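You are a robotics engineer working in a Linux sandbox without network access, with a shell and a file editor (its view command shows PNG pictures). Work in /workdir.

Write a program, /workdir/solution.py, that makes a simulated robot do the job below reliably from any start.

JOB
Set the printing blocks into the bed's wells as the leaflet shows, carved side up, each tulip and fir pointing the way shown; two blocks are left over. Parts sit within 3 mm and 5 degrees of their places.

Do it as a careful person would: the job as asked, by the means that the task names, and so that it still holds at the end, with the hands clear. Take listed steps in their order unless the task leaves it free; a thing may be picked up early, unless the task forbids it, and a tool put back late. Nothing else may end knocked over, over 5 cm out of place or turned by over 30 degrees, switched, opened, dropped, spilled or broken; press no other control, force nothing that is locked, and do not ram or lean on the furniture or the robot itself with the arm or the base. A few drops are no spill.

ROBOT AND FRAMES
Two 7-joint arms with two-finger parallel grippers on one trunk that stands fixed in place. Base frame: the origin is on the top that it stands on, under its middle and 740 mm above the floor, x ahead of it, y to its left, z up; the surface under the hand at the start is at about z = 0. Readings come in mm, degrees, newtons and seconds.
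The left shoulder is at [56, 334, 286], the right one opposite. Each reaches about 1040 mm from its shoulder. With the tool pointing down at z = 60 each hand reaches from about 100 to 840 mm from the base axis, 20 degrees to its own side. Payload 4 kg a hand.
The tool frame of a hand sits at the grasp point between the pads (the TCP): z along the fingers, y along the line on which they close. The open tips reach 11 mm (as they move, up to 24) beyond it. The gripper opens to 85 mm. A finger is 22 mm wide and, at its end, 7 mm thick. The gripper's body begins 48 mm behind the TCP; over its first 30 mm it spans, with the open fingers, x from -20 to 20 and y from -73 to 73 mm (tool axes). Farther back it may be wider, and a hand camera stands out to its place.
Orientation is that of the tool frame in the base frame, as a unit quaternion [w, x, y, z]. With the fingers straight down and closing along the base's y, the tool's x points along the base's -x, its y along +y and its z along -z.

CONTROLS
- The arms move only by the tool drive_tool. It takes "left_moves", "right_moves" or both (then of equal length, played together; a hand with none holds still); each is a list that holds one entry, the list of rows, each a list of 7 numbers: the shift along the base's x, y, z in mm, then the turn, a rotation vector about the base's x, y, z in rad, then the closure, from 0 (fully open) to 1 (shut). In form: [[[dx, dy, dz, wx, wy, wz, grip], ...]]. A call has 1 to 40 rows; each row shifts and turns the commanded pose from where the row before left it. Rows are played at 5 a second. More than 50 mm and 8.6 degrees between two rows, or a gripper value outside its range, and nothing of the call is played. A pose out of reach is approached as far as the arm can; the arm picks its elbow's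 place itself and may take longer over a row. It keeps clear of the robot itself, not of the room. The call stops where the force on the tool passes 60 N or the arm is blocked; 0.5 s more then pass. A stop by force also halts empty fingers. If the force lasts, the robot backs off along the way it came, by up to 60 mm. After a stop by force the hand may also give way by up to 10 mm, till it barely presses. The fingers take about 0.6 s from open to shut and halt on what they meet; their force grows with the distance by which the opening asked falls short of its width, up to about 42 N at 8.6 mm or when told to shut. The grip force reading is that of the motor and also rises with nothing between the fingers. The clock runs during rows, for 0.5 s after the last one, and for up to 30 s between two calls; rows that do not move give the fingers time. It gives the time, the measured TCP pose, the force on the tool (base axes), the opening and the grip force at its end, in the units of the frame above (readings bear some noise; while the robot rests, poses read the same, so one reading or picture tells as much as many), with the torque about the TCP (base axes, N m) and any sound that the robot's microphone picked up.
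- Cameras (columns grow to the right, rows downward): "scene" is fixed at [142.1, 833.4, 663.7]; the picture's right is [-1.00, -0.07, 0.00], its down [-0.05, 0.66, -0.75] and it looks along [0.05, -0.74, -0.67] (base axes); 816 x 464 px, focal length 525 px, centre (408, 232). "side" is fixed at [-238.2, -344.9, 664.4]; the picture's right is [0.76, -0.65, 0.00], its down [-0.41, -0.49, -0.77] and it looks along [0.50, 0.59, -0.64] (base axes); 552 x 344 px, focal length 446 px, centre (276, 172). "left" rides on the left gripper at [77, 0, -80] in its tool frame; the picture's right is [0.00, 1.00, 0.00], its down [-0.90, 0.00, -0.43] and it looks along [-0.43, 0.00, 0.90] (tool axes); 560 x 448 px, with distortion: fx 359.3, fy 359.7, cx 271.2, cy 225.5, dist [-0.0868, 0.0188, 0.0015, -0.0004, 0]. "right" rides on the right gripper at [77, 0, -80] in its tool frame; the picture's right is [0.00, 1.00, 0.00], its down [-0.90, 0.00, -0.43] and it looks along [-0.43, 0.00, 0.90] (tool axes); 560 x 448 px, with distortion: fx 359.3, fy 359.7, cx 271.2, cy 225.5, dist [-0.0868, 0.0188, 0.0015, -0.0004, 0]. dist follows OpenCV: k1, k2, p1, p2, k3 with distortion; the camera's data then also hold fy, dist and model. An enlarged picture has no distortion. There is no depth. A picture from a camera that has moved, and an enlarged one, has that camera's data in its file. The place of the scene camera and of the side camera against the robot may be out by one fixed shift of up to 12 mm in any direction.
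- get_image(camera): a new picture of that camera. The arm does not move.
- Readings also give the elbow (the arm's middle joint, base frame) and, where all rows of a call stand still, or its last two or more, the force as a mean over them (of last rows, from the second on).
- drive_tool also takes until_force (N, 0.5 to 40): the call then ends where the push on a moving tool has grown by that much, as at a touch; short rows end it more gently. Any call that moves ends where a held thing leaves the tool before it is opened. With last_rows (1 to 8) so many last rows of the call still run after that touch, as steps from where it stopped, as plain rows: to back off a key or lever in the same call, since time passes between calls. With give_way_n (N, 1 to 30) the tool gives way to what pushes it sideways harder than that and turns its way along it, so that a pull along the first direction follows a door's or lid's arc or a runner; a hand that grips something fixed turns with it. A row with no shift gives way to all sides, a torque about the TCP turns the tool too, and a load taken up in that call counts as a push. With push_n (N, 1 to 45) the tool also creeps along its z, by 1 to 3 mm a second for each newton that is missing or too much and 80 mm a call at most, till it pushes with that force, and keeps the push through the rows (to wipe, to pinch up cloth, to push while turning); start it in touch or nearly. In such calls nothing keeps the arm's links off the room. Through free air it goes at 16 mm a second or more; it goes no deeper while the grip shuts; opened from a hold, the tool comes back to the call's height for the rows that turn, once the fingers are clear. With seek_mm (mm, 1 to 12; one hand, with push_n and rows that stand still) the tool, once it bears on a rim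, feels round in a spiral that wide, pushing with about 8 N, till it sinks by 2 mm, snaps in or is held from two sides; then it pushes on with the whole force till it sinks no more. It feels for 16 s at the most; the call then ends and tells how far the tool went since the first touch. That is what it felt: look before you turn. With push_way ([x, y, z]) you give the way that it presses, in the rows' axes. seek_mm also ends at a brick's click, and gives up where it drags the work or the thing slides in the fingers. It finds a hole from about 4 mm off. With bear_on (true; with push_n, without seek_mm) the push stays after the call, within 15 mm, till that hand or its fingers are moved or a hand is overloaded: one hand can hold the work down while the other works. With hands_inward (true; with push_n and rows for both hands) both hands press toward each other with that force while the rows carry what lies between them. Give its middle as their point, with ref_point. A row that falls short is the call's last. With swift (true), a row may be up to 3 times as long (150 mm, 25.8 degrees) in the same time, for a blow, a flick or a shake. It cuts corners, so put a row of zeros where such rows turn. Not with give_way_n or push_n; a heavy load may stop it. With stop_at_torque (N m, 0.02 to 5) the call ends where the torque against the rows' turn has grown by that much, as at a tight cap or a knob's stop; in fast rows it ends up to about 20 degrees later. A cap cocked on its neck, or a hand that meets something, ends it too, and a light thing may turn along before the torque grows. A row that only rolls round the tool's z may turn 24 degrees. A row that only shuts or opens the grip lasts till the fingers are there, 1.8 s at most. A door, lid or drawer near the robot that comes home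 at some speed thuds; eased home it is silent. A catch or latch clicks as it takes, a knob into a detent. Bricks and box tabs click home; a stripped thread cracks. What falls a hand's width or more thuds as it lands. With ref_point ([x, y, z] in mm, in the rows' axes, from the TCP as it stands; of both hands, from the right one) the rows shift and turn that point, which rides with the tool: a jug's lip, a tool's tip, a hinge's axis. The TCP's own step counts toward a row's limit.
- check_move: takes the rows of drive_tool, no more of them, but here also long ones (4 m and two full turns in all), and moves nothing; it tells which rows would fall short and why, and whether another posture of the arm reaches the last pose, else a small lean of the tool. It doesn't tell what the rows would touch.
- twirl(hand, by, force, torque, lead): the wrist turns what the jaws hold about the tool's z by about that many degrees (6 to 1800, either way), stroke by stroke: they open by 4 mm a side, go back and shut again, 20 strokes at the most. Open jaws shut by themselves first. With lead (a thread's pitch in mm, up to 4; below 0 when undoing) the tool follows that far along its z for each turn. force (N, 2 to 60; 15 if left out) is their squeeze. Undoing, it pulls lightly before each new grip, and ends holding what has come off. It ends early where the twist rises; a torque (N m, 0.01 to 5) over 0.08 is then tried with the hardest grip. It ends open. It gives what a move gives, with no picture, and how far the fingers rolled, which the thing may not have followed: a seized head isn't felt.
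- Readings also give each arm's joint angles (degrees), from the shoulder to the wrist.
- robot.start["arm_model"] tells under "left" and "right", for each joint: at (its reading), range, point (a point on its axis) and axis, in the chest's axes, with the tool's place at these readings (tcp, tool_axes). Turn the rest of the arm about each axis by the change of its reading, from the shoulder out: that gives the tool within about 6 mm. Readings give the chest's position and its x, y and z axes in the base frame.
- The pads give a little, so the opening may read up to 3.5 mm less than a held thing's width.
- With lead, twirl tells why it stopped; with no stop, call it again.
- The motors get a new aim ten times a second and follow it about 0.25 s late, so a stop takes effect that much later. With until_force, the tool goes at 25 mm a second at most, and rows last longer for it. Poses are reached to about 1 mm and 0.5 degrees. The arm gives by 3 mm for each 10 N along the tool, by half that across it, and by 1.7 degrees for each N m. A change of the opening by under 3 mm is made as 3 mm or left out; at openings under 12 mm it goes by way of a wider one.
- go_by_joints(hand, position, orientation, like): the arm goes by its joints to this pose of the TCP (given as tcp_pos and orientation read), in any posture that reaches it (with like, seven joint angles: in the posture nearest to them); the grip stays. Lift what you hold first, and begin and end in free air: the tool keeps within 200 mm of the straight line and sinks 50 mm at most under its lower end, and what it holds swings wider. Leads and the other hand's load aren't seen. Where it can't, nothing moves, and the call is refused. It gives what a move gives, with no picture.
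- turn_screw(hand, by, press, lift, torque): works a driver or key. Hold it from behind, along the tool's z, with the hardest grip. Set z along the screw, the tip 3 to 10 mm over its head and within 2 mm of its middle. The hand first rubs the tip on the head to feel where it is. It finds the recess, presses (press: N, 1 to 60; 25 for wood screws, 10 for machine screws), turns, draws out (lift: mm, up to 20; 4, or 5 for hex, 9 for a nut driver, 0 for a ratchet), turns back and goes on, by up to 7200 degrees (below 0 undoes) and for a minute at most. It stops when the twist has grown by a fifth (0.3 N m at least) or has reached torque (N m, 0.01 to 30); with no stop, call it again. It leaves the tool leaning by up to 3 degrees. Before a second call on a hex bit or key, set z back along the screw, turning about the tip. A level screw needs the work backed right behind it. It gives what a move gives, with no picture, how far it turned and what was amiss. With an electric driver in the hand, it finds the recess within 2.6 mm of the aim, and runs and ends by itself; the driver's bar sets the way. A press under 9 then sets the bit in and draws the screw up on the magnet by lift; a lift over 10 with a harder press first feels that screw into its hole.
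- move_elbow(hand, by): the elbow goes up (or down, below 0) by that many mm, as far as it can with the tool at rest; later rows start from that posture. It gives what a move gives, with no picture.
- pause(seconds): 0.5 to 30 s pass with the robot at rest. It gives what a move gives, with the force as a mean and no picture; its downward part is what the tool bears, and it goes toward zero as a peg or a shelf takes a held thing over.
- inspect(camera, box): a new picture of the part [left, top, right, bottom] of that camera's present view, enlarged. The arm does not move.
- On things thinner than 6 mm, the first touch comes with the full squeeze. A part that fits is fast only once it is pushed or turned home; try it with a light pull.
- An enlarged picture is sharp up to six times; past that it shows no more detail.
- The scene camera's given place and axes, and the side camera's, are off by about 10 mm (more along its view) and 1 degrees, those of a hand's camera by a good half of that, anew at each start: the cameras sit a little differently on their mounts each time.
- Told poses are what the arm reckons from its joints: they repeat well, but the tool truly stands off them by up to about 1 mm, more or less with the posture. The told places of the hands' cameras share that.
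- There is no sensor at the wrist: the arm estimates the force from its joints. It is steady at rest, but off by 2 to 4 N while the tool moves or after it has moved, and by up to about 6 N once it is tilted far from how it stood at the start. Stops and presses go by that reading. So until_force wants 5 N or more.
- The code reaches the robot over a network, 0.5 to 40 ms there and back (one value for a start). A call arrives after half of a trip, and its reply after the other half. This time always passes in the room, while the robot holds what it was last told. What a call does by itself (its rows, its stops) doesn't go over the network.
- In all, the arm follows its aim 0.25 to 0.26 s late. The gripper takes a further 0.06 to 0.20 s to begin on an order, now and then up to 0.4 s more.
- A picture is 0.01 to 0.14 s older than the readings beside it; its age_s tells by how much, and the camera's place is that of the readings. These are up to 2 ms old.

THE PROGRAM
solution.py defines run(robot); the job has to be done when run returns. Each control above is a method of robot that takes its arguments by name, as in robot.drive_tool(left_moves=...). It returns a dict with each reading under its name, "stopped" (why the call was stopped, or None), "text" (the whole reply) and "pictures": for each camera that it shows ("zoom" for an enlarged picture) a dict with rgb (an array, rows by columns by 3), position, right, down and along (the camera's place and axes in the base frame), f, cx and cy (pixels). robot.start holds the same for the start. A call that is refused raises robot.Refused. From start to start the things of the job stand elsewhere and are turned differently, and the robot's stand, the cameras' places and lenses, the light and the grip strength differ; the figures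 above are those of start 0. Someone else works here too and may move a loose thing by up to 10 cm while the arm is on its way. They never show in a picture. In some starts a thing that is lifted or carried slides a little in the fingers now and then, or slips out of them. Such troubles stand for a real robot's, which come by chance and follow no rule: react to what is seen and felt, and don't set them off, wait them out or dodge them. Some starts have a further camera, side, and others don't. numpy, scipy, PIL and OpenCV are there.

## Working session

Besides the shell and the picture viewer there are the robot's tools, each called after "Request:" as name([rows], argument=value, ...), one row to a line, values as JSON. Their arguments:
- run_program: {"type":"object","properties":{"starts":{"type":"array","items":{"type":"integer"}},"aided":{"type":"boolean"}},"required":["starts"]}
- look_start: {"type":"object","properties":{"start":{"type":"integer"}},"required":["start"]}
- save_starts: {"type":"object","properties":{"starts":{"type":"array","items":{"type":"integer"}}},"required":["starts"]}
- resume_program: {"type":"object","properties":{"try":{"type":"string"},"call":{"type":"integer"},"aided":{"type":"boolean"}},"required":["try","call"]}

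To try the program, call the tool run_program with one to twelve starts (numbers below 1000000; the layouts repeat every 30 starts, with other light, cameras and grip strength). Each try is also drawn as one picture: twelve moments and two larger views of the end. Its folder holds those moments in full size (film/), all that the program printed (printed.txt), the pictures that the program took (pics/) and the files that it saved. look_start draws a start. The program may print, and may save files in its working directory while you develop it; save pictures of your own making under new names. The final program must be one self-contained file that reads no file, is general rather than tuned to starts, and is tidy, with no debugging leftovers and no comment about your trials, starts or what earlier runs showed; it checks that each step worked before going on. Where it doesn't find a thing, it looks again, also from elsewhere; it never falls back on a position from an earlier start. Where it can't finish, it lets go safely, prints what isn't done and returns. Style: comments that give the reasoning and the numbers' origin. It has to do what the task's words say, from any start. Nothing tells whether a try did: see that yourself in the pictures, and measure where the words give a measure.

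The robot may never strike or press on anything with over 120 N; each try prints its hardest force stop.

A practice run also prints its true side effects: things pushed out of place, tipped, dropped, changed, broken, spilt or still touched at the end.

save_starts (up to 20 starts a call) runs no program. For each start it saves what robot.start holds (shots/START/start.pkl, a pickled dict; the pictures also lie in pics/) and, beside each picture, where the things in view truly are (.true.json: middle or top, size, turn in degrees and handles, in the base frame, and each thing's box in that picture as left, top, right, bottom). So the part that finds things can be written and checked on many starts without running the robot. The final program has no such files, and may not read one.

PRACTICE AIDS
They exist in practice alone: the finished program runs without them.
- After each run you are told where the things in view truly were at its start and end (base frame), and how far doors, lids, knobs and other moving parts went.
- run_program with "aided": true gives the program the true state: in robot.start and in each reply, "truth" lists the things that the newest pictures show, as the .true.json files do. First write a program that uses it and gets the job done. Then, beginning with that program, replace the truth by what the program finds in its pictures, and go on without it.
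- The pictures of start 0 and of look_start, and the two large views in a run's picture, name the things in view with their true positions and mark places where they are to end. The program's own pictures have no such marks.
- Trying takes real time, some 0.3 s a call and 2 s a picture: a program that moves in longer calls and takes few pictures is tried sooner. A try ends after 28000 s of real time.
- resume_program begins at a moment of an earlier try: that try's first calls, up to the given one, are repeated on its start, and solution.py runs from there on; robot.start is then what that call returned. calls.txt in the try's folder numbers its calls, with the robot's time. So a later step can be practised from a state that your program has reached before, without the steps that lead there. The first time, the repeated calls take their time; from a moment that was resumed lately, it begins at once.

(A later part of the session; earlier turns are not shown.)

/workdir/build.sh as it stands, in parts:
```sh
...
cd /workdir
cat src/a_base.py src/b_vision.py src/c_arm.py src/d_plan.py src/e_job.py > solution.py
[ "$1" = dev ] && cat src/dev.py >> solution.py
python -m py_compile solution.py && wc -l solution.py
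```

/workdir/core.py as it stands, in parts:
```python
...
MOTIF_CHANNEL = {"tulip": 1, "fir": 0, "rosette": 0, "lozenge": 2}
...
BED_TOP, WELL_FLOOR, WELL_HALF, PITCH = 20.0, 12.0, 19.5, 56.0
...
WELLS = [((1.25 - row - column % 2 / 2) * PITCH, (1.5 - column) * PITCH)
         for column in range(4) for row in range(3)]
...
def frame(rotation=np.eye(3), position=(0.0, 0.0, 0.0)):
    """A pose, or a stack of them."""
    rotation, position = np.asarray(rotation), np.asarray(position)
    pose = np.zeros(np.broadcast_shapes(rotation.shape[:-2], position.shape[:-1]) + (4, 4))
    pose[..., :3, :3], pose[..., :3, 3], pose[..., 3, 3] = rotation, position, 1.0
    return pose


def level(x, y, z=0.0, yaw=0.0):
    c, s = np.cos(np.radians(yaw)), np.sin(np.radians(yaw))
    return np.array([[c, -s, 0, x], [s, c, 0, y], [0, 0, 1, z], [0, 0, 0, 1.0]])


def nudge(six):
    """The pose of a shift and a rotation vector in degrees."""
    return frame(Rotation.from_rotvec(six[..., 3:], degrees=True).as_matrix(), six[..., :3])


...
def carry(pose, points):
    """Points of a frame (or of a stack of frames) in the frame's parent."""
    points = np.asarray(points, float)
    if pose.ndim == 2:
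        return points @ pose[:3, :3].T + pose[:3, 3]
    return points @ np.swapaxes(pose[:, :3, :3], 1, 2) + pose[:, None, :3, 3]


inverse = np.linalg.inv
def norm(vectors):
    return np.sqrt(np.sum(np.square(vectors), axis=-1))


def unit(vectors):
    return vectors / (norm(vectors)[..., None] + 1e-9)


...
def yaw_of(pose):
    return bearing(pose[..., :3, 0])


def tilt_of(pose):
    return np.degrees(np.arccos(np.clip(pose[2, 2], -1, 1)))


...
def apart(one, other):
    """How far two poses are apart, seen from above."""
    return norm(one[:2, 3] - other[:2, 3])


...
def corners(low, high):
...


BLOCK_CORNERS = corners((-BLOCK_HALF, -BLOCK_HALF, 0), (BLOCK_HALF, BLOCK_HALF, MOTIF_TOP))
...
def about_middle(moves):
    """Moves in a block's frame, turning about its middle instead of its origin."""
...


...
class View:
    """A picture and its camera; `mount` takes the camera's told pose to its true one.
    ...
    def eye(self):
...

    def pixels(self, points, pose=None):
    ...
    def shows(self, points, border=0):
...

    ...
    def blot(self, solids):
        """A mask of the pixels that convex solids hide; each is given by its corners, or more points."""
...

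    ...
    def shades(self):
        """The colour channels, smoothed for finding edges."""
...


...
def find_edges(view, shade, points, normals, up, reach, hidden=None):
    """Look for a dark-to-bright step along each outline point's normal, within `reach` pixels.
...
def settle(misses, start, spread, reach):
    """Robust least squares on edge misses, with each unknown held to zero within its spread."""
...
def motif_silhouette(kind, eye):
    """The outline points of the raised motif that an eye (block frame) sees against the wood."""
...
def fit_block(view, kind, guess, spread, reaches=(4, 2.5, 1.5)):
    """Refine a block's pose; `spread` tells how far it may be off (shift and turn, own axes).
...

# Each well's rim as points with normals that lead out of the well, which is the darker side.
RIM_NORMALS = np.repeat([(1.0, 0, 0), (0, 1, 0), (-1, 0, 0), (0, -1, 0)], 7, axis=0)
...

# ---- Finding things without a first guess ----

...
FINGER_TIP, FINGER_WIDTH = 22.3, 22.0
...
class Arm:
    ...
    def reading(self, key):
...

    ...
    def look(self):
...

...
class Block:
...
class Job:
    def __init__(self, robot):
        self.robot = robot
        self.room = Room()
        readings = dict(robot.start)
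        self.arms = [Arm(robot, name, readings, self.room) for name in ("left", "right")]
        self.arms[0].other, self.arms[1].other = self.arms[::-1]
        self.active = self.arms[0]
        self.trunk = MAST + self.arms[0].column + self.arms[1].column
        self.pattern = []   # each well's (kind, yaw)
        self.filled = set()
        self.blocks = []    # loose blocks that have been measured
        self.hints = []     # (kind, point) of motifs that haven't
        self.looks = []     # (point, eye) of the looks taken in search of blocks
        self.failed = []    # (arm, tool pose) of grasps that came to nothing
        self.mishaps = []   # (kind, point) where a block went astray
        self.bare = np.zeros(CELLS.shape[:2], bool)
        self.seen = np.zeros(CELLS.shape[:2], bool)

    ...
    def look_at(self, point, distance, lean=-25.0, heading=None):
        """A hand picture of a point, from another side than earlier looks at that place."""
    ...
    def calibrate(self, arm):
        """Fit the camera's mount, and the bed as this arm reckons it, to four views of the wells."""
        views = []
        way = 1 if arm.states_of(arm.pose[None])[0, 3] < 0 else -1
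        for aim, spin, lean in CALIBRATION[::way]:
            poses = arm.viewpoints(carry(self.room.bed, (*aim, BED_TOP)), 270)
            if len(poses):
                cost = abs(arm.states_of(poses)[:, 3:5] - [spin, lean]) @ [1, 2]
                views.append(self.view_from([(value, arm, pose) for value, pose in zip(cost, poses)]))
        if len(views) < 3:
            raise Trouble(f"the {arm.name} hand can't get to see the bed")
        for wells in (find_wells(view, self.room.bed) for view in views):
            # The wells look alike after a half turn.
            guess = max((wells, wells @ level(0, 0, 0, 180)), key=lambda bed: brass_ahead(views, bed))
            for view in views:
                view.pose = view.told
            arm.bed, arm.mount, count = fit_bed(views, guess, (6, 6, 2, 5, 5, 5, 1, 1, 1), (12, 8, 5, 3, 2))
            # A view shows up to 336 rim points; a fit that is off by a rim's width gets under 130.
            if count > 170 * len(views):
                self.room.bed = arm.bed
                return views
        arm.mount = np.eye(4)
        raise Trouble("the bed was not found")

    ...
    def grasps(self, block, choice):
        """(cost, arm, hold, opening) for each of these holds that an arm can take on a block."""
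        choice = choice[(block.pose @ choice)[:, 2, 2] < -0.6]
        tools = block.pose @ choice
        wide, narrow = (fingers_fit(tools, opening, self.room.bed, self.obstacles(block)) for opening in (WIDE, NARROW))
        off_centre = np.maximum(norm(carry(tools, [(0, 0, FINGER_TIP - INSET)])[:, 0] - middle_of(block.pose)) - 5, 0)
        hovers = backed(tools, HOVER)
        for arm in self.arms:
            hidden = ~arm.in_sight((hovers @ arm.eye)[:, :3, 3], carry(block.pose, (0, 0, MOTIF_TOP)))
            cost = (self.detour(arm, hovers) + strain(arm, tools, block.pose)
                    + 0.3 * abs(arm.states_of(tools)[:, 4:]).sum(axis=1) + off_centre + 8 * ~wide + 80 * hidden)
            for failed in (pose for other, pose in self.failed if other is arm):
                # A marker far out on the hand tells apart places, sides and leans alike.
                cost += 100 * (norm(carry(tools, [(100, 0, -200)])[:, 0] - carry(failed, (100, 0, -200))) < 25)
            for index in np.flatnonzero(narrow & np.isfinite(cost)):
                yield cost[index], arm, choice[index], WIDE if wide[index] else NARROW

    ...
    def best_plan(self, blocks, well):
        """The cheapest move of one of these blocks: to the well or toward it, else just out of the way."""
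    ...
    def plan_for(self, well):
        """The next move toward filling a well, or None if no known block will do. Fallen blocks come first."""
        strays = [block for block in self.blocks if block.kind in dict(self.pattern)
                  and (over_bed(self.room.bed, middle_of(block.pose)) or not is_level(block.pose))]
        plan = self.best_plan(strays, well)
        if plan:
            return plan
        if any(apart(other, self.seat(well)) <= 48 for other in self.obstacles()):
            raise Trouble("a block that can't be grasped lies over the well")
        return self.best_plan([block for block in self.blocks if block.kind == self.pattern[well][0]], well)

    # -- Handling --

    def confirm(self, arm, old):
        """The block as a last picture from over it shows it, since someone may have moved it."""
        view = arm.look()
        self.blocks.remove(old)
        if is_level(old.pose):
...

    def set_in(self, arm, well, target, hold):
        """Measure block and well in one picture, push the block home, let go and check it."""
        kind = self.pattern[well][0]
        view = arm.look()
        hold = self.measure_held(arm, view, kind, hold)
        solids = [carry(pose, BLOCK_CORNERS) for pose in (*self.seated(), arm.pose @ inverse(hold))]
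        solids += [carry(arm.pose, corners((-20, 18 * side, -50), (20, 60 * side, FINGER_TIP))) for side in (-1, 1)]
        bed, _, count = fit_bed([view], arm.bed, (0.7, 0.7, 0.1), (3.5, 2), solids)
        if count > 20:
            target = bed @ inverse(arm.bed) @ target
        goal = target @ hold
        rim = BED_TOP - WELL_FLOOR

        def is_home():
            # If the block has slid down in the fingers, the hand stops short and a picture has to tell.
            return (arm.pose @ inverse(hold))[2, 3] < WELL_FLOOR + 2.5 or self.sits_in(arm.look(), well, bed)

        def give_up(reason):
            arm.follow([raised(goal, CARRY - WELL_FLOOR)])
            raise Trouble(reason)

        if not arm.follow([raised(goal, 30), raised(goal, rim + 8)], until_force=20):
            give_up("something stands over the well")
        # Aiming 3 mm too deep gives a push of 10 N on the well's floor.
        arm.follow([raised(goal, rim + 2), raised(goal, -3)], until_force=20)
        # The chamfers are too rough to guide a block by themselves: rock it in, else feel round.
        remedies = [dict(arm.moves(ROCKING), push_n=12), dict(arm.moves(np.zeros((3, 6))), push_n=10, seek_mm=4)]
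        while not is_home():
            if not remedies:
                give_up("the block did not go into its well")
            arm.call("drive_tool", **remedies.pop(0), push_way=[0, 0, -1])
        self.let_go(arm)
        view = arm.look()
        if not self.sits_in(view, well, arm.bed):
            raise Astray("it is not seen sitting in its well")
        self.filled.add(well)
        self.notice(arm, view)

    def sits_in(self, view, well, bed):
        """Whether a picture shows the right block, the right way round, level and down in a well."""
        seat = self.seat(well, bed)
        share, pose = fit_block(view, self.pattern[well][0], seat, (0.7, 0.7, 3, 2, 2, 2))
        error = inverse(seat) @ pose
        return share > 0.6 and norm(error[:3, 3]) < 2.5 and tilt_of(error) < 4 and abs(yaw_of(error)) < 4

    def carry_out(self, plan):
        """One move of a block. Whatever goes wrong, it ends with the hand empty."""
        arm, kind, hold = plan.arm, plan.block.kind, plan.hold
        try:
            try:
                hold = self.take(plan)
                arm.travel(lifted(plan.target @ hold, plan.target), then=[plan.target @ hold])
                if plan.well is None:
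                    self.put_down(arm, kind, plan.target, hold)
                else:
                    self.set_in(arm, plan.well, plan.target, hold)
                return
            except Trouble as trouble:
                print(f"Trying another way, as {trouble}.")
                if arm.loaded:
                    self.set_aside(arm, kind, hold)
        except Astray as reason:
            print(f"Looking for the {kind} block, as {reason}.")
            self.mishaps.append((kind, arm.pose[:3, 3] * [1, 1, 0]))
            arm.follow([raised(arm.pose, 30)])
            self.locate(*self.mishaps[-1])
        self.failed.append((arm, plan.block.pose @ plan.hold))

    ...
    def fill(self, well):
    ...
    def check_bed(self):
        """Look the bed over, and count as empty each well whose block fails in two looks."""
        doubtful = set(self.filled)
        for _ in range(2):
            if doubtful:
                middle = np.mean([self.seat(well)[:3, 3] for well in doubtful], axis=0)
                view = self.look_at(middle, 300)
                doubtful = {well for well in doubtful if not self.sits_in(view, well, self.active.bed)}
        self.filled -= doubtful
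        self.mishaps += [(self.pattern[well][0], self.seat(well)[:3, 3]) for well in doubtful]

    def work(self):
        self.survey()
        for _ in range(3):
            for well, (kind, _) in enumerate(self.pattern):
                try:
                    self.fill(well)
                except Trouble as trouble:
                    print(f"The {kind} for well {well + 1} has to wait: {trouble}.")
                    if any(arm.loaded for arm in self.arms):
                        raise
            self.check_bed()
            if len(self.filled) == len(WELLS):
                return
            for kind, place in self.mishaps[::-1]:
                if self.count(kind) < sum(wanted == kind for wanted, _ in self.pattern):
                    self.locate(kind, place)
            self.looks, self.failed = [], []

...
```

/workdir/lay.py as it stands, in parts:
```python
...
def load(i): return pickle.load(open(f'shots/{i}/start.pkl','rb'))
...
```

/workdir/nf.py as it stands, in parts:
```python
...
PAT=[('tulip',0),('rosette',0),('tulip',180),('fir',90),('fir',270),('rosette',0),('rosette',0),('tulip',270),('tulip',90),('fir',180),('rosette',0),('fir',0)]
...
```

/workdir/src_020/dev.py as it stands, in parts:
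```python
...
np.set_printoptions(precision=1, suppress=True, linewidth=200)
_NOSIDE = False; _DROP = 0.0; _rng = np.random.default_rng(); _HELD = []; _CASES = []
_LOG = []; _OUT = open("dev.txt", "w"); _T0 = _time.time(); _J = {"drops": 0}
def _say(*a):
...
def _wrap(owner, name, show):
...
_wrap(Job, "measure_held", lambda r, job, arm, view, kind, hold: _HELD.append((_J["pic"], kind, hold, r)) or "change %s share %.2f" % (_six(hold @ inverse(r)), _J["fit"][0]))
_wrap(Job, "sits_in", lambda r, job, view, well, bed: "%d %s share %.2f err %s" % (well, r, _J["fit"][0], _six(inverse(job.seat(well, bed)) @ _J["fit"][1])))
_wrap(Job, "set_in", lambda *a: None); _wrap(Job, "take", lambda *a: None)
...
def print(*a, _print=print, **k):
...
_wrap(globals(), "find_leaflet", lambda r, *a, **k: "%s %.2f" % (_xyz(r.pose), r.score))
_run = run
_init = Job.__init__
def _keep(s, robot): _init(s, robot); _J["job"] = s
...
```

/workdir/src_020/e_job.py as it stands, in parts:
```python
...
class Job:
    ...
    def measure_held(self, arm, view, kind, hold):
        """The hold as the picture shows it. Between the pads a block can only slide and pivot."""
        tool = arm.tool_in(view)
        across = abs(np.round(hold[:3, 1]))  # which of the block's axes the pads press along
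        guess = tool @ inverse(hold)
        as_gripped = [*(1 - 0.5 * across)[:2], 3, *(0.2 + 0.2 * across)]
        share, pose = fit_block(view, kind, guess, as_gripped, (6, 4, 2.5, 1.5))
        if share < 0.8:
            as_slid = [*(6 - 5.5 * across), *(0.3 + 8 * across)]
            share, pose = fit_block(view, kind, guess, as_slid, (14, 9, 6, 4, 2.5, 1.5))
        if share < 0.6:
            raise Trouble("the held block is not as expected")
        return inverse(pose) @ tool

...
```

```bash
cd /workdir; cp -r src src_022; python - <<'E'
import re
p='src/b_vision.py'; s=open(p).read()
a=s.index("# Each well's rim as points"); b=s.index("# ---- Finding things without a first guess")
s=s[:a]+'''# The wells' rims as points, with normals that lead out of the well, which is the darker side.
RIM_NORMALS = np.tile(np.repeat([(1.0, 0, 0), (0, 1, 0), (-1, 0, 0), (0, -1, 0)], 7, axis=0), (len(WELLS), 1))
RIM_POINTS = (np.repeat([(x, y, BED_TOP) for x, y in WELLS], 28, axis=0) + WELL_HALF * RIM_NORMALS
              + np.resize(np.linspace(-15, 15, 7), len(RIM_NORMALS))[:, None] * np.cross([0, 0, 1], RIM_NORMALS))


def landmarks(view, bed, seated, solids):
    """(shade, points, normals, hidden pixels) of the rims and of each seated motif, in the bed's frame."""
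    bodies = [carry(bed @ seat, BLOCK_CORNERS) for _, seat in seated]
    yield view.shades[0], RIM_POINTS, RIM_NORMALS, view.blot([*solids, *bodies])
    hidden = view.blot(solids)
    for kind, seat in seated:
        points, normals = motif_silhouette(kind, carry(inverse(bed @ seat), view.eye))
        if view.shows(carry(bed @ seat, points)).any():
            yield view.shades[MOTIF_CHANNEL[kind]], carry(seat, points), normals @ seat[:3, :3].T, hidden


def fit_bed(views, bed, spread, reaches, seated=(), solids=()):
    """Fit the bed, with the blocks (kind, seat) in it, to views of one camera; `solids` hide parts of it.

    `spread` is for the bed's x, y, z and yaw, and for a shift and turn of the camera on its mount.
    Returns the bed's pose, that change of the mount, and how many points lie on edges.
    """
    marks = [(view, *mark) for view in views for mark in landmarks(view, bed, seated, solids)]
    origins = {view: view.pose for view in views}

    def unpack(v):
        return bed @ level(*v[:4]), nudge(v[4:]) if len(v) > 4 else np.eye(4)

    def misses(v):
        pose, mount = unpack(v)
        return np.concatenate([miss(carry(pose, points), origins[view] @ mount)
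                               for miss, (view, _, points, _, _) in zip(edges, marks)])

    values = np.zeros(len(spread))
    for reach in reaches:
        pose, mount = unpack(values)
        for view in views:
            view.pose = origins[view] @ mount
        edges = [find_edges(view, shade, carry(pose, points), normals @ pose[:3, :3].T, pose[:3, 2], reach, hidden)
                 for view, shade, points, normals, hidden in marks]
        values = settle(misses, values, spread, reach)
    return *unpack(values), int(np.sum(abs(misses(values)) < 0.7))


'''+s[b:]
open(p,'w').write(s)

p='src/e_job.py'; s=open(p).read()
def rep(a,b):
    global s
    assert s.count(a)==1,(s.count(a),a); s=s.replace(a,b)
rep('''            arm.bed, arm.mount, count = fit_bed(views, guess, (6, 6, 2, 5, 5, 5, 1, 1, 1), (12, 8, 5, 3, 2))''',
    '''            arm.bed, arm.mount, count = fit_bed(views, guess, (6, 6, 0.01, 2, 5, 5, 5, 1, 1, 1), (12, 8, 5, 3, 2))''')
rep('''        self.mishaps = []   # (kind, point) where a block went astray
''','''        self.mishaps = []   # (kind, point) where a block went astray
        self.emptied = set()  # wells that had to give up their block to free a fallen one
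''')
rep('''                # A marker far out on the hand tells apart places, sides and leans alike.
                cost += 100 * (norm(carry(tools, [(100, 0, -200)])[:, 0] - carry(failed, (100, 0, -200))) < 25)
''','''                # A marker far out on the hand tells apart places, sides and leans alike.
                cost += 100 * (norm(carry(tools, [(100, 0, -200)])[:, 0] - carry(failed, (100, 0, -200))) < 25)
                cost += 15 * (apart(failed, block.pose) < 40)  # after a few failures the other arm has a go
''')
rep('''        plan = self.best_plan(strays, well)
        if plan:
            return plan
''','''        plan = self.best_plan(strays, well)
        if plan:
            return plan
        # The gaps between seated blocks are narrower than a finger, so one of them may have to come out.
        gap, nearest = min(((apart(self.seat(other), stray.pose), other) for stray in strays
                            for other in self.filled - self.emptied), default=(np.inf, None))
        if gap < 1.2 * PITCH:
            print(f"Emptying well {nearest + 1}, to get at a block that has fallen beside it.")
            self.filled.remove(nearest)
            self.emptied.add(nearest)
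            self.blocks.append(Block(self.pattern[nearest][0], self.seat(nearest), 400.0))
            return self.plan_for(well)
''')
rep('''        solids = [carry(pose, BLOCK_CORNERS) for pose in (*self.seated(), arm.pose @ inverse(hold))]
        solids += [carry(arm.pose, corners((-20, 18 * side, -50), (20, 60 * side, FINGER_TIP))) for side in (-1, 1)]
        bed, _, count = fit_bed([view], arm.bed, (0.7, 0.7, 0.1), (3.5, 2), solids)
        if count > 20:
            target = bed @ inverse(arm.bed) @ target
        goal = target @ hold
        rim = BED_TOP - WELL_FLOOR

        def is_home():
            # If the block has slid down in the fingers, the hand stops short and a picture has to tell.
            return (arm.pose @ inverse(hold))[2, 3] < WELL_FLOOR + 2.5 or self.sits_in(arm.look(), well, bed)
''','''        goal = self.bed_in(arm, view, arm.pose @ inverse(hold)) @ inverse(arm.bed) @ target @ hold
        rim = BED_TOP - WELL_FLOOR

        def is_home():
            # Touch tells the depth to about a millimetre. If the hand stops short by more, the block
            # has either caught on the rim or slid down in the fingers, and a picture has to tell.
            return (arm.pose @ inverse(hold))[2, 3] < WELL_FLOOR + 1.2 or self.seen_seated(arm, arm.look(), [well])
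''')
rep('''        if not self.sits_in(view, well, arm.bed):
            raise Astray''','''        if not self.seen_seated(arm, view, [well]):
            raise Astray''')
a=s.index("    def sits_in("); b=s.index("    def carry_out(")
s=s[:a]+'''    def seen_seated(self, arm, view, wells):
        """Those of these wells in which a picture shows the right block, the right way round and fully down."""
        bed = self.bed_in(arm, view, *(self.seat(well, arm.bed) for well in wells if well not in self.filled))
        return {well for well in wells if sits_at(view, self.pattern[well][0], self.seat(well, bed))}

'''+s[b:]
rep('''    def set_in(self''','''    def bed_in(self, arm, view, *extra):
        """The bed's pose as a hand picture shows it; `extra` are the poses of blocks that are on no list.

        Near the end of its reach, a calibrated arm may still be out by 5 mm, or 13 pixels.
        """
        seated = [(self.pattern[well][0], self.seat(well, np.eye(4))) for well in self.filled]
        solids = [carry(pose, BLOCK_CORNERS) for pose in (*extra, *(block.pose for block in self.blocks))]
        outside = 30 + arm.reading("gripper_width") * np.array([0.5, 0.75]) - [31, 0]
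        solids += [carry(arm.pose, corners((-20, side * outside[0], -50), (20, side * outside[1], FINGER_TIP)))
                   for side in (-1, 1)]
        bed, _, count = fit_bed([view], arm.bed, (2.5, 2.5, 1, 0.3), (13, 7, 3.5, 2), seated, solids)
        return bed if count > 20 else arm.bed

    def set_in(self''')
rep('''        outside = 30 + arm.reading("gripper_width") * np.array([0.5, 0.75]) - [31, 0]
        solids += [carry(arm.pose, corners((-20, side * outside[0], -50), (20, side * outside[1], FINGER_TIP)))
                   for side in (-1, 1)]
''','''        finger = corners((-20, -1, -50), (20, 41, FINGER_TIP)) + [0, arm.reading("gripper_width") / 2, 0]
        solids += [carry(arm.pose, finger * [1, side, 1]) for side in (-1, 1)]
''')
rep('''        """Look the bed over, and count as empty each well whose block fails in two looks."""
        doubtful = set(self.filled)
        for _ in range(2):
            if doubtful:
                middle = np.mean([self.seat(well)[:3, 3] for well in doubtful], axis=0)
                view = self.look_at(middle, 300)
                doubtful = {well for well in doubtful if not self.sits_in(view, well, self.active.bed)}
''','''        """Look the bed over from above, and count as empty each well whose block also fails a nearer look."""
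        doubtful = set(self.filled)
        for distance in (300, 230):
            if doubtful:
                self.looks = []
                view = self.look_at(np.mean([self.seat(well)[:3, 3] for well in doubtful], axis=0), distance)
                doubtful -= self.seen_seated(self.active, view, doubtful)
''')
rep('''            for well, (kind, _) in enumerate(self.pattern):
                try:
                    self.fill(well)
                except Trouble as trouble:
                    print(f"The {kind} for well {well + 1} has to wait: {trouble}.")
                    if any(arm.loaded for arm in self.arms):
                        raise
''','''            waiting = set()
            while empty := set(range(len(WELLS))) - self.filled - waiting:
                well = min(empty)
                try:
                    self.fill(well)
                except Trouble as trouble:
                    print(f"The {self.pattern[well][0]} for well {well + 1} has to wait: {trouble}.")
                    waiting.add(well)
                    if any(arm.loaded for arm in self.arms):
                        raise
''')
rep('''            self.looks, self.failed = [], []''','''            self.looks, self.failed, self.emptied = [], [], set()''')
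open(p,'w').write(s)

p='src/b_vision.py'; s=open(p).read()
rep('''# The wells' rims as points''','''def sits_at(view, kind, seat):
    """Whether a picture shows a block of this kind at a seat, given in that picture's own reckoning."""
    share, pose = fit_block(view, kind, seat, (2, 2, 3, 0.2, 0.2, 2), (6, 4, 2.5, 1.5))
    shift, sight = pose[:3, 3] - seat[:3, 3], unit(view.eye - seat[:3, 3])
    # Across the line of sight, a seated motif is off by under 1 mm, and that of a block with an edge
    # on the rim by about 2. Along it, the error is up to 3 mm, and a block on the rim stands 7 high.
    return (share > 0.65 and norm(np.cross(shift, sight)) < 1.25 and abs(shift @ sight) < 3.8
            and abs(yaw_of(inverse(seat) @ pose)) < 3)


# The wells' rims as points''')
open(p,'w').write(s)

p='src/dev.py'; s=open(p).read()
a=s.index('_wrap(Job, "sits_in"'); b=s.index('\n',a)
s=s[:a]+'''def _sits(r, view, kind, seat):
    shift, sight = _J["fit"][1][:3, 3] - seat[:3, 3], unit(view.eye - seat[:3, 3])
    well = int(np.argmin([apart(_J["job"].seat(w), seat) for w in range(12)]))
    return "sits_in %d %s share %.2f across %.2f along %.1f ang %.0f" % (well, r, _J["fit"][0], norm(np.cross(shift, sight)), shift @ sight, np.degrees(np.arccos(sight[2])))
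_wrap(globals(), "sits_at", _sits)'''+s[b:]
open(p,'w').write(s)
E
./build.sh && cp solution.py core.py; cat fa.sh; grep -n "sits_in\|fit_bed\|measure_held\|set_in" fake.py; cat lint.py | head -20
```

```text
1955 solution.py
#!/bin/bash
./build.sh && cp solution.py core.py
timeout 570 python fake.py $(seq 0 2 29) > f1.txt 2>&1 & timeout 570 python fake.py $(seq 1 2 29) > f2.txt 2>&1; wait; cat f1.txt f2.txt | sort -n | cut -c1-260
101:    core.fit_bed=lambda v,b,*a:(F.bed,np.eye(4),999)
123:    Job.measure_held=lambda job,arm,view,kind,hold:hold
124:    Job.sits_in=lambda job,view,well,bed:any(norm(job.seat(well)[:3,3]-b.pose[:3,3])<5 for b in F.blocks)
import ast,re,collections
src=open('solution.py').read(); T=ast.parse(src)
for i,l in enumerate(src.split('\n'),1):
    if len(l)>120 or l!=l.rstrip(): print(i,len(l),l.strip()[:150])
words=collections.Counter(re.findall(r'[A-Za-z_]\w*',re.sub(r'#.*','',src)))
names=set()
for n in ast.walk(T):
    if isinstance(n,(ast.FunctionDef,ast.ClassDef)): names.add(n.name)
    if isinstance(n,(ast.Import,ast.ImportFrom)): names|={a.asname or a.name for a in n.names}
    if isinstance(n,ast.Name) and isinstance(n.ctx,ast.Store): names.add(n.id)
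    if isinstance(n,ast.Attribute) and isinstance(n.ctx,ast.Store): names.add(n.attr)
print('used once:',[n for n in names if words[n]<2])
for f in ast.walk(T):
    if isinstance(f,ast.FunctionDef):
        loads={n.id for n in ast.walk(f) if isinstance(n,ast.Name) and isinstance(n.ctx,ast.Load)}
        st={n.id for n in ast.walk(f) if isinstance(n,ast.Name) and isinstance(n.ctx,ast.Store)}|{a.arg for a in f.args.args}
        u=st-loads-{'_','self'}
        if u: print('unused in',f.name,u)
print([m.start() for m in re.finditer(r'\n\n\n\n',src)], re.findall(r'.*(?:start \d|trial|earlier run|debug).*',src))
```

```bash
cd /workdir; sed -i 's/    Job.sits_in=.*/    Job.seen_seated=lambda job,arm,view,wells:{well for well in wells if any(norm(job.seat(well)[:3,3]-b.pose[:3,3])<5 for b in F.blocks)}; Job.bed_in=lambda job,arm,view,*a:arm.bed/' fake.py; cat > t37.py <<'E'
from nf import *
ins,_=pickle.load(open('ins.pkl','rb'))
rng=np.random.default_rng(0)
def two(view,kind,tool,hold):
    across = abs(np.round(hold[:3, 1])); guess = tool @ inverse(hold)
    a=fit_block(view, kind, guess, [*(1 - 0.5 * across)[:2], 3, *(0.2 + 0.2 * across)], (6, 4, 2.5, 1.5))
    b=fit_block(view, kind, guess, [*(6 - 5.5 * across), *(0.3 + 8 * across)], (14, 9, 6, 4, 2.5, 1.5))
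    return a,b
R=[]
for c in ins[::2]:
    v=View(c['pic'],c['mount'],np.zeros(2)); tool=v.told@inverse(c['eye']); kind=PAT[c['well']][0]
    true=tool@inverse(c['hold']); across=abs(np.round(c['hold'][:3,1]))
    for piv in (0,5,-5,10,-10):
        g=true@about_middle(nudge(np.array([0,0,0,*(piv*across)])))
        (sa,pa),(sb,pb)=two(v,kind,tool,inverse(g)@tool)
        ea,eb=inverse(true)@pa,inverse(true)@pb
        R.append((kind,piv,sa,norm(ea[:2,3]),tilt_of(ea),sb,norm(eb[:2,3]),tilt_of(eb)))
pickle.dump(R,open('r37.pkl','wb'))
for kind in ('tulip','fir','rosette'):
    for piv in (0,5,-5,10,-10):
        A=np.array([r[2:] for r in R if r[0]==kind and r[1]==piv]); P=lambda x:np.percentile(x,[5,50,95])
        print(kind,piv,'tight share',P(A[:,0]),'lat',P(A[:,1])[1:],'| wide share',P(A[:,3]),'lat',P(A[:,4])[1:],'tilt',P(A[:,5])[1:])
E
time python t37.py
```

```text
tulip 0 tight share [0.93 1.   1.  ] lat [0.15 0.4 ] | wide share [0.95 1.   1.  ] lat [0.7  1.47] tilt [0.53 1.8 ]
tulip 5 tight share [0.7  0.81 0.96] lat [1.36 1.84] | wide share [0.95 1.   1.  ] lat [0.73 1.91] tilt [0.46 1.61]
tulip -5 tight share [0.69 0.79 0.98] lat [1.47 1.9 ] | wide share [0.95 1.   1.  ] lat [0.6  1.52] tilt [0.41 1.95]
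tulip 10 tight share [0.58 0.65 0.78] lat [2.43 3.24] | wide share [0.95 0.98 1.  ] lat [0.79 2.45] tilt [0.77 2.4 ]
tulip -10 tight share [0.56 0.65 0.8 ] lat [2.62 3.36] | wide share [0.95 1.   1.  ] lat [0.78 1.7 ] tilt [0.42 2.38]
fir 0 tight share [0.9  0.97 1.  ] lat [0.17 0.44] | wide share [0.89 0.96 1.  ] lat [0.35 1.14] tilt [0.3  0.98]
fir 5 tight share [0.53 0.81 0.93] lat [1.7  2.37] | wide share [0.89 0.96 1.  ] lat [0.37 1.3 ] tilt [0.43 1.24]
fir -5 tight share [0.43 0.77 0.93] lat [1.67 2.15] | wide share [0.9  0.97 1.  ] lat [0.33 0.9 ] tilt [0.28 0.94]
fir 10 tight share [0.18 0.52 0.75] lat [2.37 3.33] | wide share [0.89 0.97 1.  ] lat [0.5  1.65] tilt [0.55 1.84]
fir -10 tight share [0.22 0.51 0.75] lat [2.55 3.39] | wide share [0.89 0.96 1.  ] lat [0.41 1.26] tilt [0.26 1.02]
rosette 0 tight share [0.94 1.   1.  ] lat [0.13 0.28] | wide share [0.94 1.   1.  ] lat [0.51 1.11] tilt [0.29 0.66]
rosette 5 tight share [0.38 0.49 0.87] lat [1.18 1.84] | wide share [0.94 1.   1.  ] lat [0.48 1.09] tilt [0.29 0.73]
rosette -5 tight share [0.41 0.47 0.9 ] lat [1.22 1.91] | wide share [0.94 1.   1.  ] lat [0.56 1.13] tilt [0.3  0.68]
rosette 10 tight share [0.26 0.36 0.71] lat [2.32 3.94] | wide share [0.94 1.   1.  ] lat [0.49 1.11] tilt [0.29 0.74]
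rosette -10 tight share [0.25 0.32 0.55] lat [2.55 3.44] | wide share [0.94 1.   1.  ] lat [0.58 1.31] tilt [0.29 0.77]
real	1m30.215s
user	1m28.750s
sys	0m1.533s
```

```bash
cd /workdir; python - <<'E'
import pickle,numpy as np
R=pickle.load(open('r37.pkl','rb'))
for piv in (0,5,10):
    A=np.array([r[2:] for r in R if abs(r[1])==piv])
    for th in (0.04,0.07,0.1):
        w=A[:,3]-A[:,0]>th; lat=np.where(w,A[:,4],A[:,1])
        print(piv,th,'wide chosen %.3f'%w.mean(),'lat',np.percentile(lat,[50,95,99]).round(2))
    print('   wide tilt',np.percentile(A[:,5],[95,99,100]).round(1))
E
```

```text
0 0.04 wide chosen 0.016 lat [0.15 0.4  0.76]
0 0.07 wide chosen 0.005 lat [0.15 0.39 0.5 ]
0 0.1 wide chosen 0.005 lat [0.15 0.39 0.5 ]
   wide tilt [1.2 1.8 2.3]
5 0.04 wide chosen 0.919 lat [0.55 1.68 2.14]
5 0.07 wide chosen 0.843 lat [0.61 1.85 2.16]
5 0.1 wide chosen 0.777 lat [0.64 1.87 2.16]
   wide tilt [1.4 2.  3.9]
10 0.04 wide chosen 0.987 lat [0.56 1.68 3.05]
10 0.07 wide chosen 0.979 lat [0.56 1.71 3.51]
10 0.1 wide chosen 0.976 lat [0.56 1.72 4.11]
   wide tilt [1.9 4.3 9.7]
```

```bash
cd /workdir; python - <<'E'
p='src/e_job.py'; s=open(p).read()
def rep(a,b):
    global s
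    assert s.count(a)==1,(s.count(a),a); s=s.replace(a,b)
rep('''        as_gripped = [*(1 - 0.5 * across)[:2], 3, *(0.2 + 0.2 * across)]
        share, pose = fit_block(view, kind, guess, as_gripped, (6, 4, 2.5, 1.5))
        if share < 0.8:
            as_slid = [*(6 - 5.5 * across), *(0.3 + 8 * across)]
            share, pose = fit_block(view, kind, guess, as_slid, (14, 9, 6, 4, 2.5, 1.5))
''','''        as_gripped = fit_block(view, kind, guess, [*(1 - 0.5 * across)[:2], 3, *(0.2 + 0.2 * across)], (6, 4, 2.5, 1.5))
        as_slid = fit_block(view, kind, guess, [*(6 - 5.5 * across), *(0.3 + 8 * across)], (14, 9, 6, 4, 2.5, 1.5))
        # The freer fit is the less exact one, so it has to be clearly better to count.
        share, pose = as_slid if as_slid[0] > as_gripped[0] + 0.04 else as_gripped
''')
open(p,'w').write(s)
p='src/dev.py'; s=open(p).read()
rep('_NOSIDE = False;','_NOSIDE = False; _MISAIM = 0.0;')
rep('_run = run\n','''_bed_in = Job.bed_in
def _aim(job, arm, view, *extra):
    bed = _bed_in(job, arm, view, *extra)
    if arm.loaded and arm.pose[2, 3] > 70 and _rng.random() < _MISAIM:
        a = _rng.uniform(0, 6.28); d = _rng.uniform(1.2, 2.5); _say("INJECTED MISAIM %.1f" % d)
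        return level(d * np.cos(a), d * np.sin(a)) @ bed
    return bed
Job.bed_in = _aim
_run = run
''')
open(p,'w').write(s)
E
./build.sh && python lint.py; ./build.sh dev
```

```text
1954 solution.py
used once: []
[] []
2073 solution.py
```

Request:
run_program(starts=[491,199,246,125])

```text
start 491: the program ran to its end; ended at 308 s after 234 calls; force stops 0; side effects: none; picture: runs/024_start491/film.png
truly, at the start (base frame, mm): tulip block middle [156.0, 142.0, 13.0], turned -127.0 degrees; rosette block middle [317.0, 83.0, 13.0], turned -44.0 degrees; tulip block middle [563.0, 323.0, 13.0], turned -130.0 degrees; fir block middle [96.0, 207.0, 13.0], turned -115.0 degrees; fir block middle [340.0, -55.0, 13.0], turned 55.0 degrees; rosette block middle [253.0, 135.0, 13.0], turned -58.0 degrees; rosette block middle [467.0, 420.0, 13.0], turned 44.0 degrees; tulip block middle [235.0, 51.0, 13.0], turned 70.0 degrees; tulip block middle [527.0, 647.0, 13.0], turned -102.0 degrees; fir block middle [211.0, 309.0, 13.0], turned -18.0 degrees; rosette block middle [644.0, 417.0, 13.0], turned 113.0 degrees; fir block middle [410.0, 529.0, 13.0], turned -32.0 degrees; leaflet middle [584.0, 77.0, 133.0], turned -121.0 degrees; lozenge block middle [565.0, 428.0, 13.0], turned 46.0 degrees; lozenge block middle [514.0, 377.0, 13.0], turned 50.0 degrees
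truly, at the end (base frame, mm): tulip block middle [382.0, 214.0, 25.0], turned 135.0 degrees; rosette block middle [422.0, 175.0, 25.0], turned -45.0 degrees; tulip block middle [501.0, 254.0, 25.0], turned -135.0 degrees; fir block middle [283.0, 235.0, 25.0], turned -135.0 degrees; fir block middle [402.0, 274.0, 25.0], turned 135.0 degrees; rosette block middle [362.0, 314.0, 25.0], turned -45.0 degrees; rosette block middle [461.0, 294.0, 25.0], turned 45.0 degrees; tulip block middle [422.0, 334.0, 25.0], turned 45.0 degrees; tulip block middle [342.0, 254.0, 25.0], turned -45.0 degrees; fir block middle [362.0, 155.0, 25.0], turned 45.0 degrees; rosette block middle [323.0, 194.0, 25.0], turned 134.0 degrees; fir block middle [442.0, 234.0, 25.0], turned -45.0 degrees; lozenge block middle [514.0, 377.0, 13.0], turned 50.0 degrees; leaflet middle [584.0, 77.0, 133.0], turned -121.0 degrees; lozenge block middle [565.0, 428.0, 13.0], turned 46.0 degrees
Looking for the fir block, as the fingers missed it.
All twelve blocks sit in their wells.
sim 308 s, real 483 s, calls 234, pics 53

start 199: the program ran to its end; ended at 325 s after 236 calls; force stops 0; side effects: none; picture: runs/024_start199/film.png
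truly, at the start (base frame, mm): tulip block middle [558.0, -621.0, 13.0], turned 119.0 degrees; rosette block middle [631.0, -279.0, 13.0], turned 34.0 degrees; tulip block middle [380.0, -18.0, 13.0], turned 37.0 degrees; fir block middle [556.0, -519.0, 13.0], turned 157.0 degrees; fir block middle [702.0, -373.0, 13.0], turned 123.0 degrees; rosette block middle [509.0, -388.0, 13.0], turned 30.0 degrees; rosette block middle [201.0, -381.0, 13.0], turned 65.0 degrees; tulip block middle [473.0, -480.0, 13.0], turned -81.0 degrees; tulip block middle [91.0, -49.0, 13.0], turned -129.0 degrees; fir block middle [324.0, -421.0, 13.0], turned 9.0 degrees; rosette block middle [190.0, 7.0, 13.0], turned -14.0 degrees; fir block middle [72.0, -223.0, 13.0], turned 104.0 degrees; lozenge block middle [259.0, -122.0, 13.0], turned 140.0 degrees; leaflet middle [634.0, -66.0, 133.0], turned -46.0 degrees; lozenge block middle [209.0, -71.0, 13.0], turned 136.0 degrees
truly, at the end (base frame, mm): tulip block middle [422.0, -253.0, 25.0], turned -135.0 degrees; rosette block middle [462.0, -214.0, 25.0], turned 45.0 degrees; tulip block middle [303.0, -214.0, 25.0], turned 135.0 degrees; fir block middle [362.0, -234.0, 25.0], turned -135.0 degrees; fir block middle [482.0, -273.0, 25.0], turned 135.0 degrees; rosette block middle [323.0, -274.0, 25.0], turned 45.0 degrees; rosette block middle [442.0, -313.0, 25.0], turned 135.0 degrees; tulip block middle [382.0, -135.0, 25.0], turned -45.0 degrees; tulip block middle [382.0, -293.0, 25.0], turned 45.0 degrees; fir block middle [402.0, -194.0, 25.0], turned 45.0 degrees; rosette block middle [343.0, -175.0, 25.0], turned -45.0 degrees; fir block middle [402.0, -353.0, 25.0], turned -45.0 degrees; lozenge block middle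 [259.0, -122.0, 13.0], turned 140.0 degrees; lozenge block middle [209.0, -71.0, 13.0], turned 136.0 degrees; leaflet middle [634.0, -66.0, 133.0], turned -46.0 degrees
Looking for the tulip block, as the fingers missed it.
All twelve blocks sit in their wells.
sim 325 s, real 523 s, calls 236, pics 52

start 246: the program ran to its end; ended at 334 s after 236 calls; force stops 0; side effects: none; picture: runs/024_start246/film.png
truly, at the start (base frame, mm): tulip block middle [199.0, -157.0, 13.0], turned -174.0 degrees; rosette block middle [409.0, -32.0, 13.0], turned -2.0 degrees; tulip block middle [372.0, 377.0, 13.0], turned -41.0 degrees; fir block middle [143.0, -58.0, 13.0], turned -99.0 degrees; fir block middle [375.0, -143.0, 13.0], turned -89.0 degrees; rosette block middle [309.0, -30.0, 13.0], turned -64.0 degrees; rosette block middle [120.0, 253.0, 13.0], turned 104.0 degrees; tulip block middle [301.0, -141.0, 13.0], turned 77.0 degrees; tulip block middle [13.0, 432.0, 13.0], turned -28.0 degrees; fir block middle [150.0, 61.0, 13.0], turned 8.0 degrees; rosette block middle [278.0, 474.0, 13.0], turned -36.0 degrees; fir block middle [224.0, 368.0, 13.0], turned -63.0 degrees; leaflet middle [601.0, 250.0, 133.0], turned -95.0 degrees; lozenge block middle [297.0, 402.0, 13.0], turned 91.0 degrees; lozenge block middle [297.0, 330.0, 13.0], turned 95.0 degrees; linen cop middle [700.0, 670.0, 75.0], turned 40.0 degrees
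truly, at the end (base frame, mm): tulip block middle [375.0, 234.0, 25.0], turned -90.0 degrees; rosette block middle [235.0, 178.0, 25.0], turned 90.0 degrees; tulip block middle [319.0, 122.0, 25.0], turned -180.0 degrees; fir block middle [291.0, 178.0, 25.0], turned 180.0 degrees; fir block middle [347.0, 66.0, 25.0], turned 90.0 degrees; rosette block middle [319.0, 234.0, 25.0], turned -90.0 degrees; rosette block middle [291.0, 66.0, 25.0], turned 90.0 degrees; tulip block middle [263.0, 234.0, 25.0], turned 90.0 degrees; tulip block middle [263.0, 122.0, 25.0], turned 0.0 degrees; fir block middle [347.0, 178.0, 25.0], turned 0.0 degrees; rosette block middle [375.0, 122.0, 25.0], turned -90.0 degrees; fir block middle [235.0, 66.0, 25.0], turned -90.0 degrees; lozenge block middle [297.0, 330.0, 13.0], turned 95.0 degrees; lozenge block middle [297.0, 402.0, 13.0], turned 91.0 degrees; leaflet middle [601.0, 250.0, 133.0], turned -95.0 degrees
All twelve blocks sit in their wells.
sim 334 s, real 540 s, calls 236, pics 56

start 125: the program ran to its end; ended at 553 s after 381 calls; force stops 0; side effects: none; picture: runs/024_start125/film.png
truly, at the start (base frame, mm): tulip block middle [295.0, -262.0, 13.0], turned -106.0 degrees; rosette block middle [390.0, -130.0, 13.0], turned -6.0 degrees; tulip block middle [390.0, 225.0, 13.0], turned -71.0 degrees; fir block middle [136.0, -173.0, 13.0], turned -84.0 degrees; fir block middle [421.0, -207.0, 13.0], turned 77.0 degrees; rosette block middle [312.0, -130.0, 13.0], turned -8.0 degrees; rosette block middle [153.0, 246.0, 13.0], turned 48.0 degrees; tulip block middle [359.0, -211.0, 13.0], turned 91.0 degrees; tulip block middle [171.0, 402.0, 13.0], turned -82.0 degrees;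 fir block middle [204.0, -163.0, 13.0], turned 4.0 degrees; rosette block middle [367.0, 352.0, 13.0], turned 45.0 degrees; fir block middle [147.0, 172.0, 13.0], turned 111.0 degrees; leaflet middle [575.0, 118.0, 133.0], turned -89.0 degrees; lozenge block middle [297.0, 230.0, 13.0], turned 95.0 degrees; sample ledger middle [660.0, -508.0, 30.0], turned -94.0 degrees; lozenge block middle [297.0, 302.0, 13.0], turned 91.0 degrees
truly, at the end (base frame, mm): tulip block middle [319.0, 22.0, 25.0], turned 179.0 degrees; rosette block middle [235.0, 78.0, 25.0], turned 0.0 degrees; tulip block middle [375.0, 134.0, 25.0], turned -90.0 degrees; fir block middle [235.0, -34.0, 25.0], turned -90.0 degrees; fir block middle [291.0, 78.0, 25.0], turned -180.0 degrees; rosette block middle [319.0, 134.0, 25.0], turned 0.0 degrees; rosette block middle [291.0, -34.0, 25.0], turned 0.0 degrees; tulip block middle [263.0, 134.0, 25.0], turned 90.0 degrees; tulip block middle [263.0, 22.0, 25.0], turned 0.0 degrees; fir block middle [347.0, -34.0, 25.0], turned 90.0 degrees; rosette block middle [375.0, 22.0, 25.0], turned 0.0 degrees; fir block middle [347.0, 78.0, 25.0], turned 0.0 degrees; lozenge block middle [297.0, 230.0, 13.0], turned 95.0 degrees; leaflet middle [575.0, 118.0, 133.0], turned -89.0 degrees; lozenge block middle [297.0, 302.0, 13.0], turned 91.0 degrees
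Trying another way, as the right arm found no way.
Looking for the tulip block, as it slipped out of the fingers.
Looking for the tulip block, as the fingers missed it.
Trying another way, as the right arm found no way.
Trying another way, as the right arm found no way.
Trying another way, as the right arm found no way.
Trying another way, as the block did not go into its well.
Looking for the tulip block, as it is not seen sitting in its well.
Trying another way, as the block did not go into its well.
All twelve blocks sit in their wells.
sim 553 s, real 933 s, calls 381, pics 85
```

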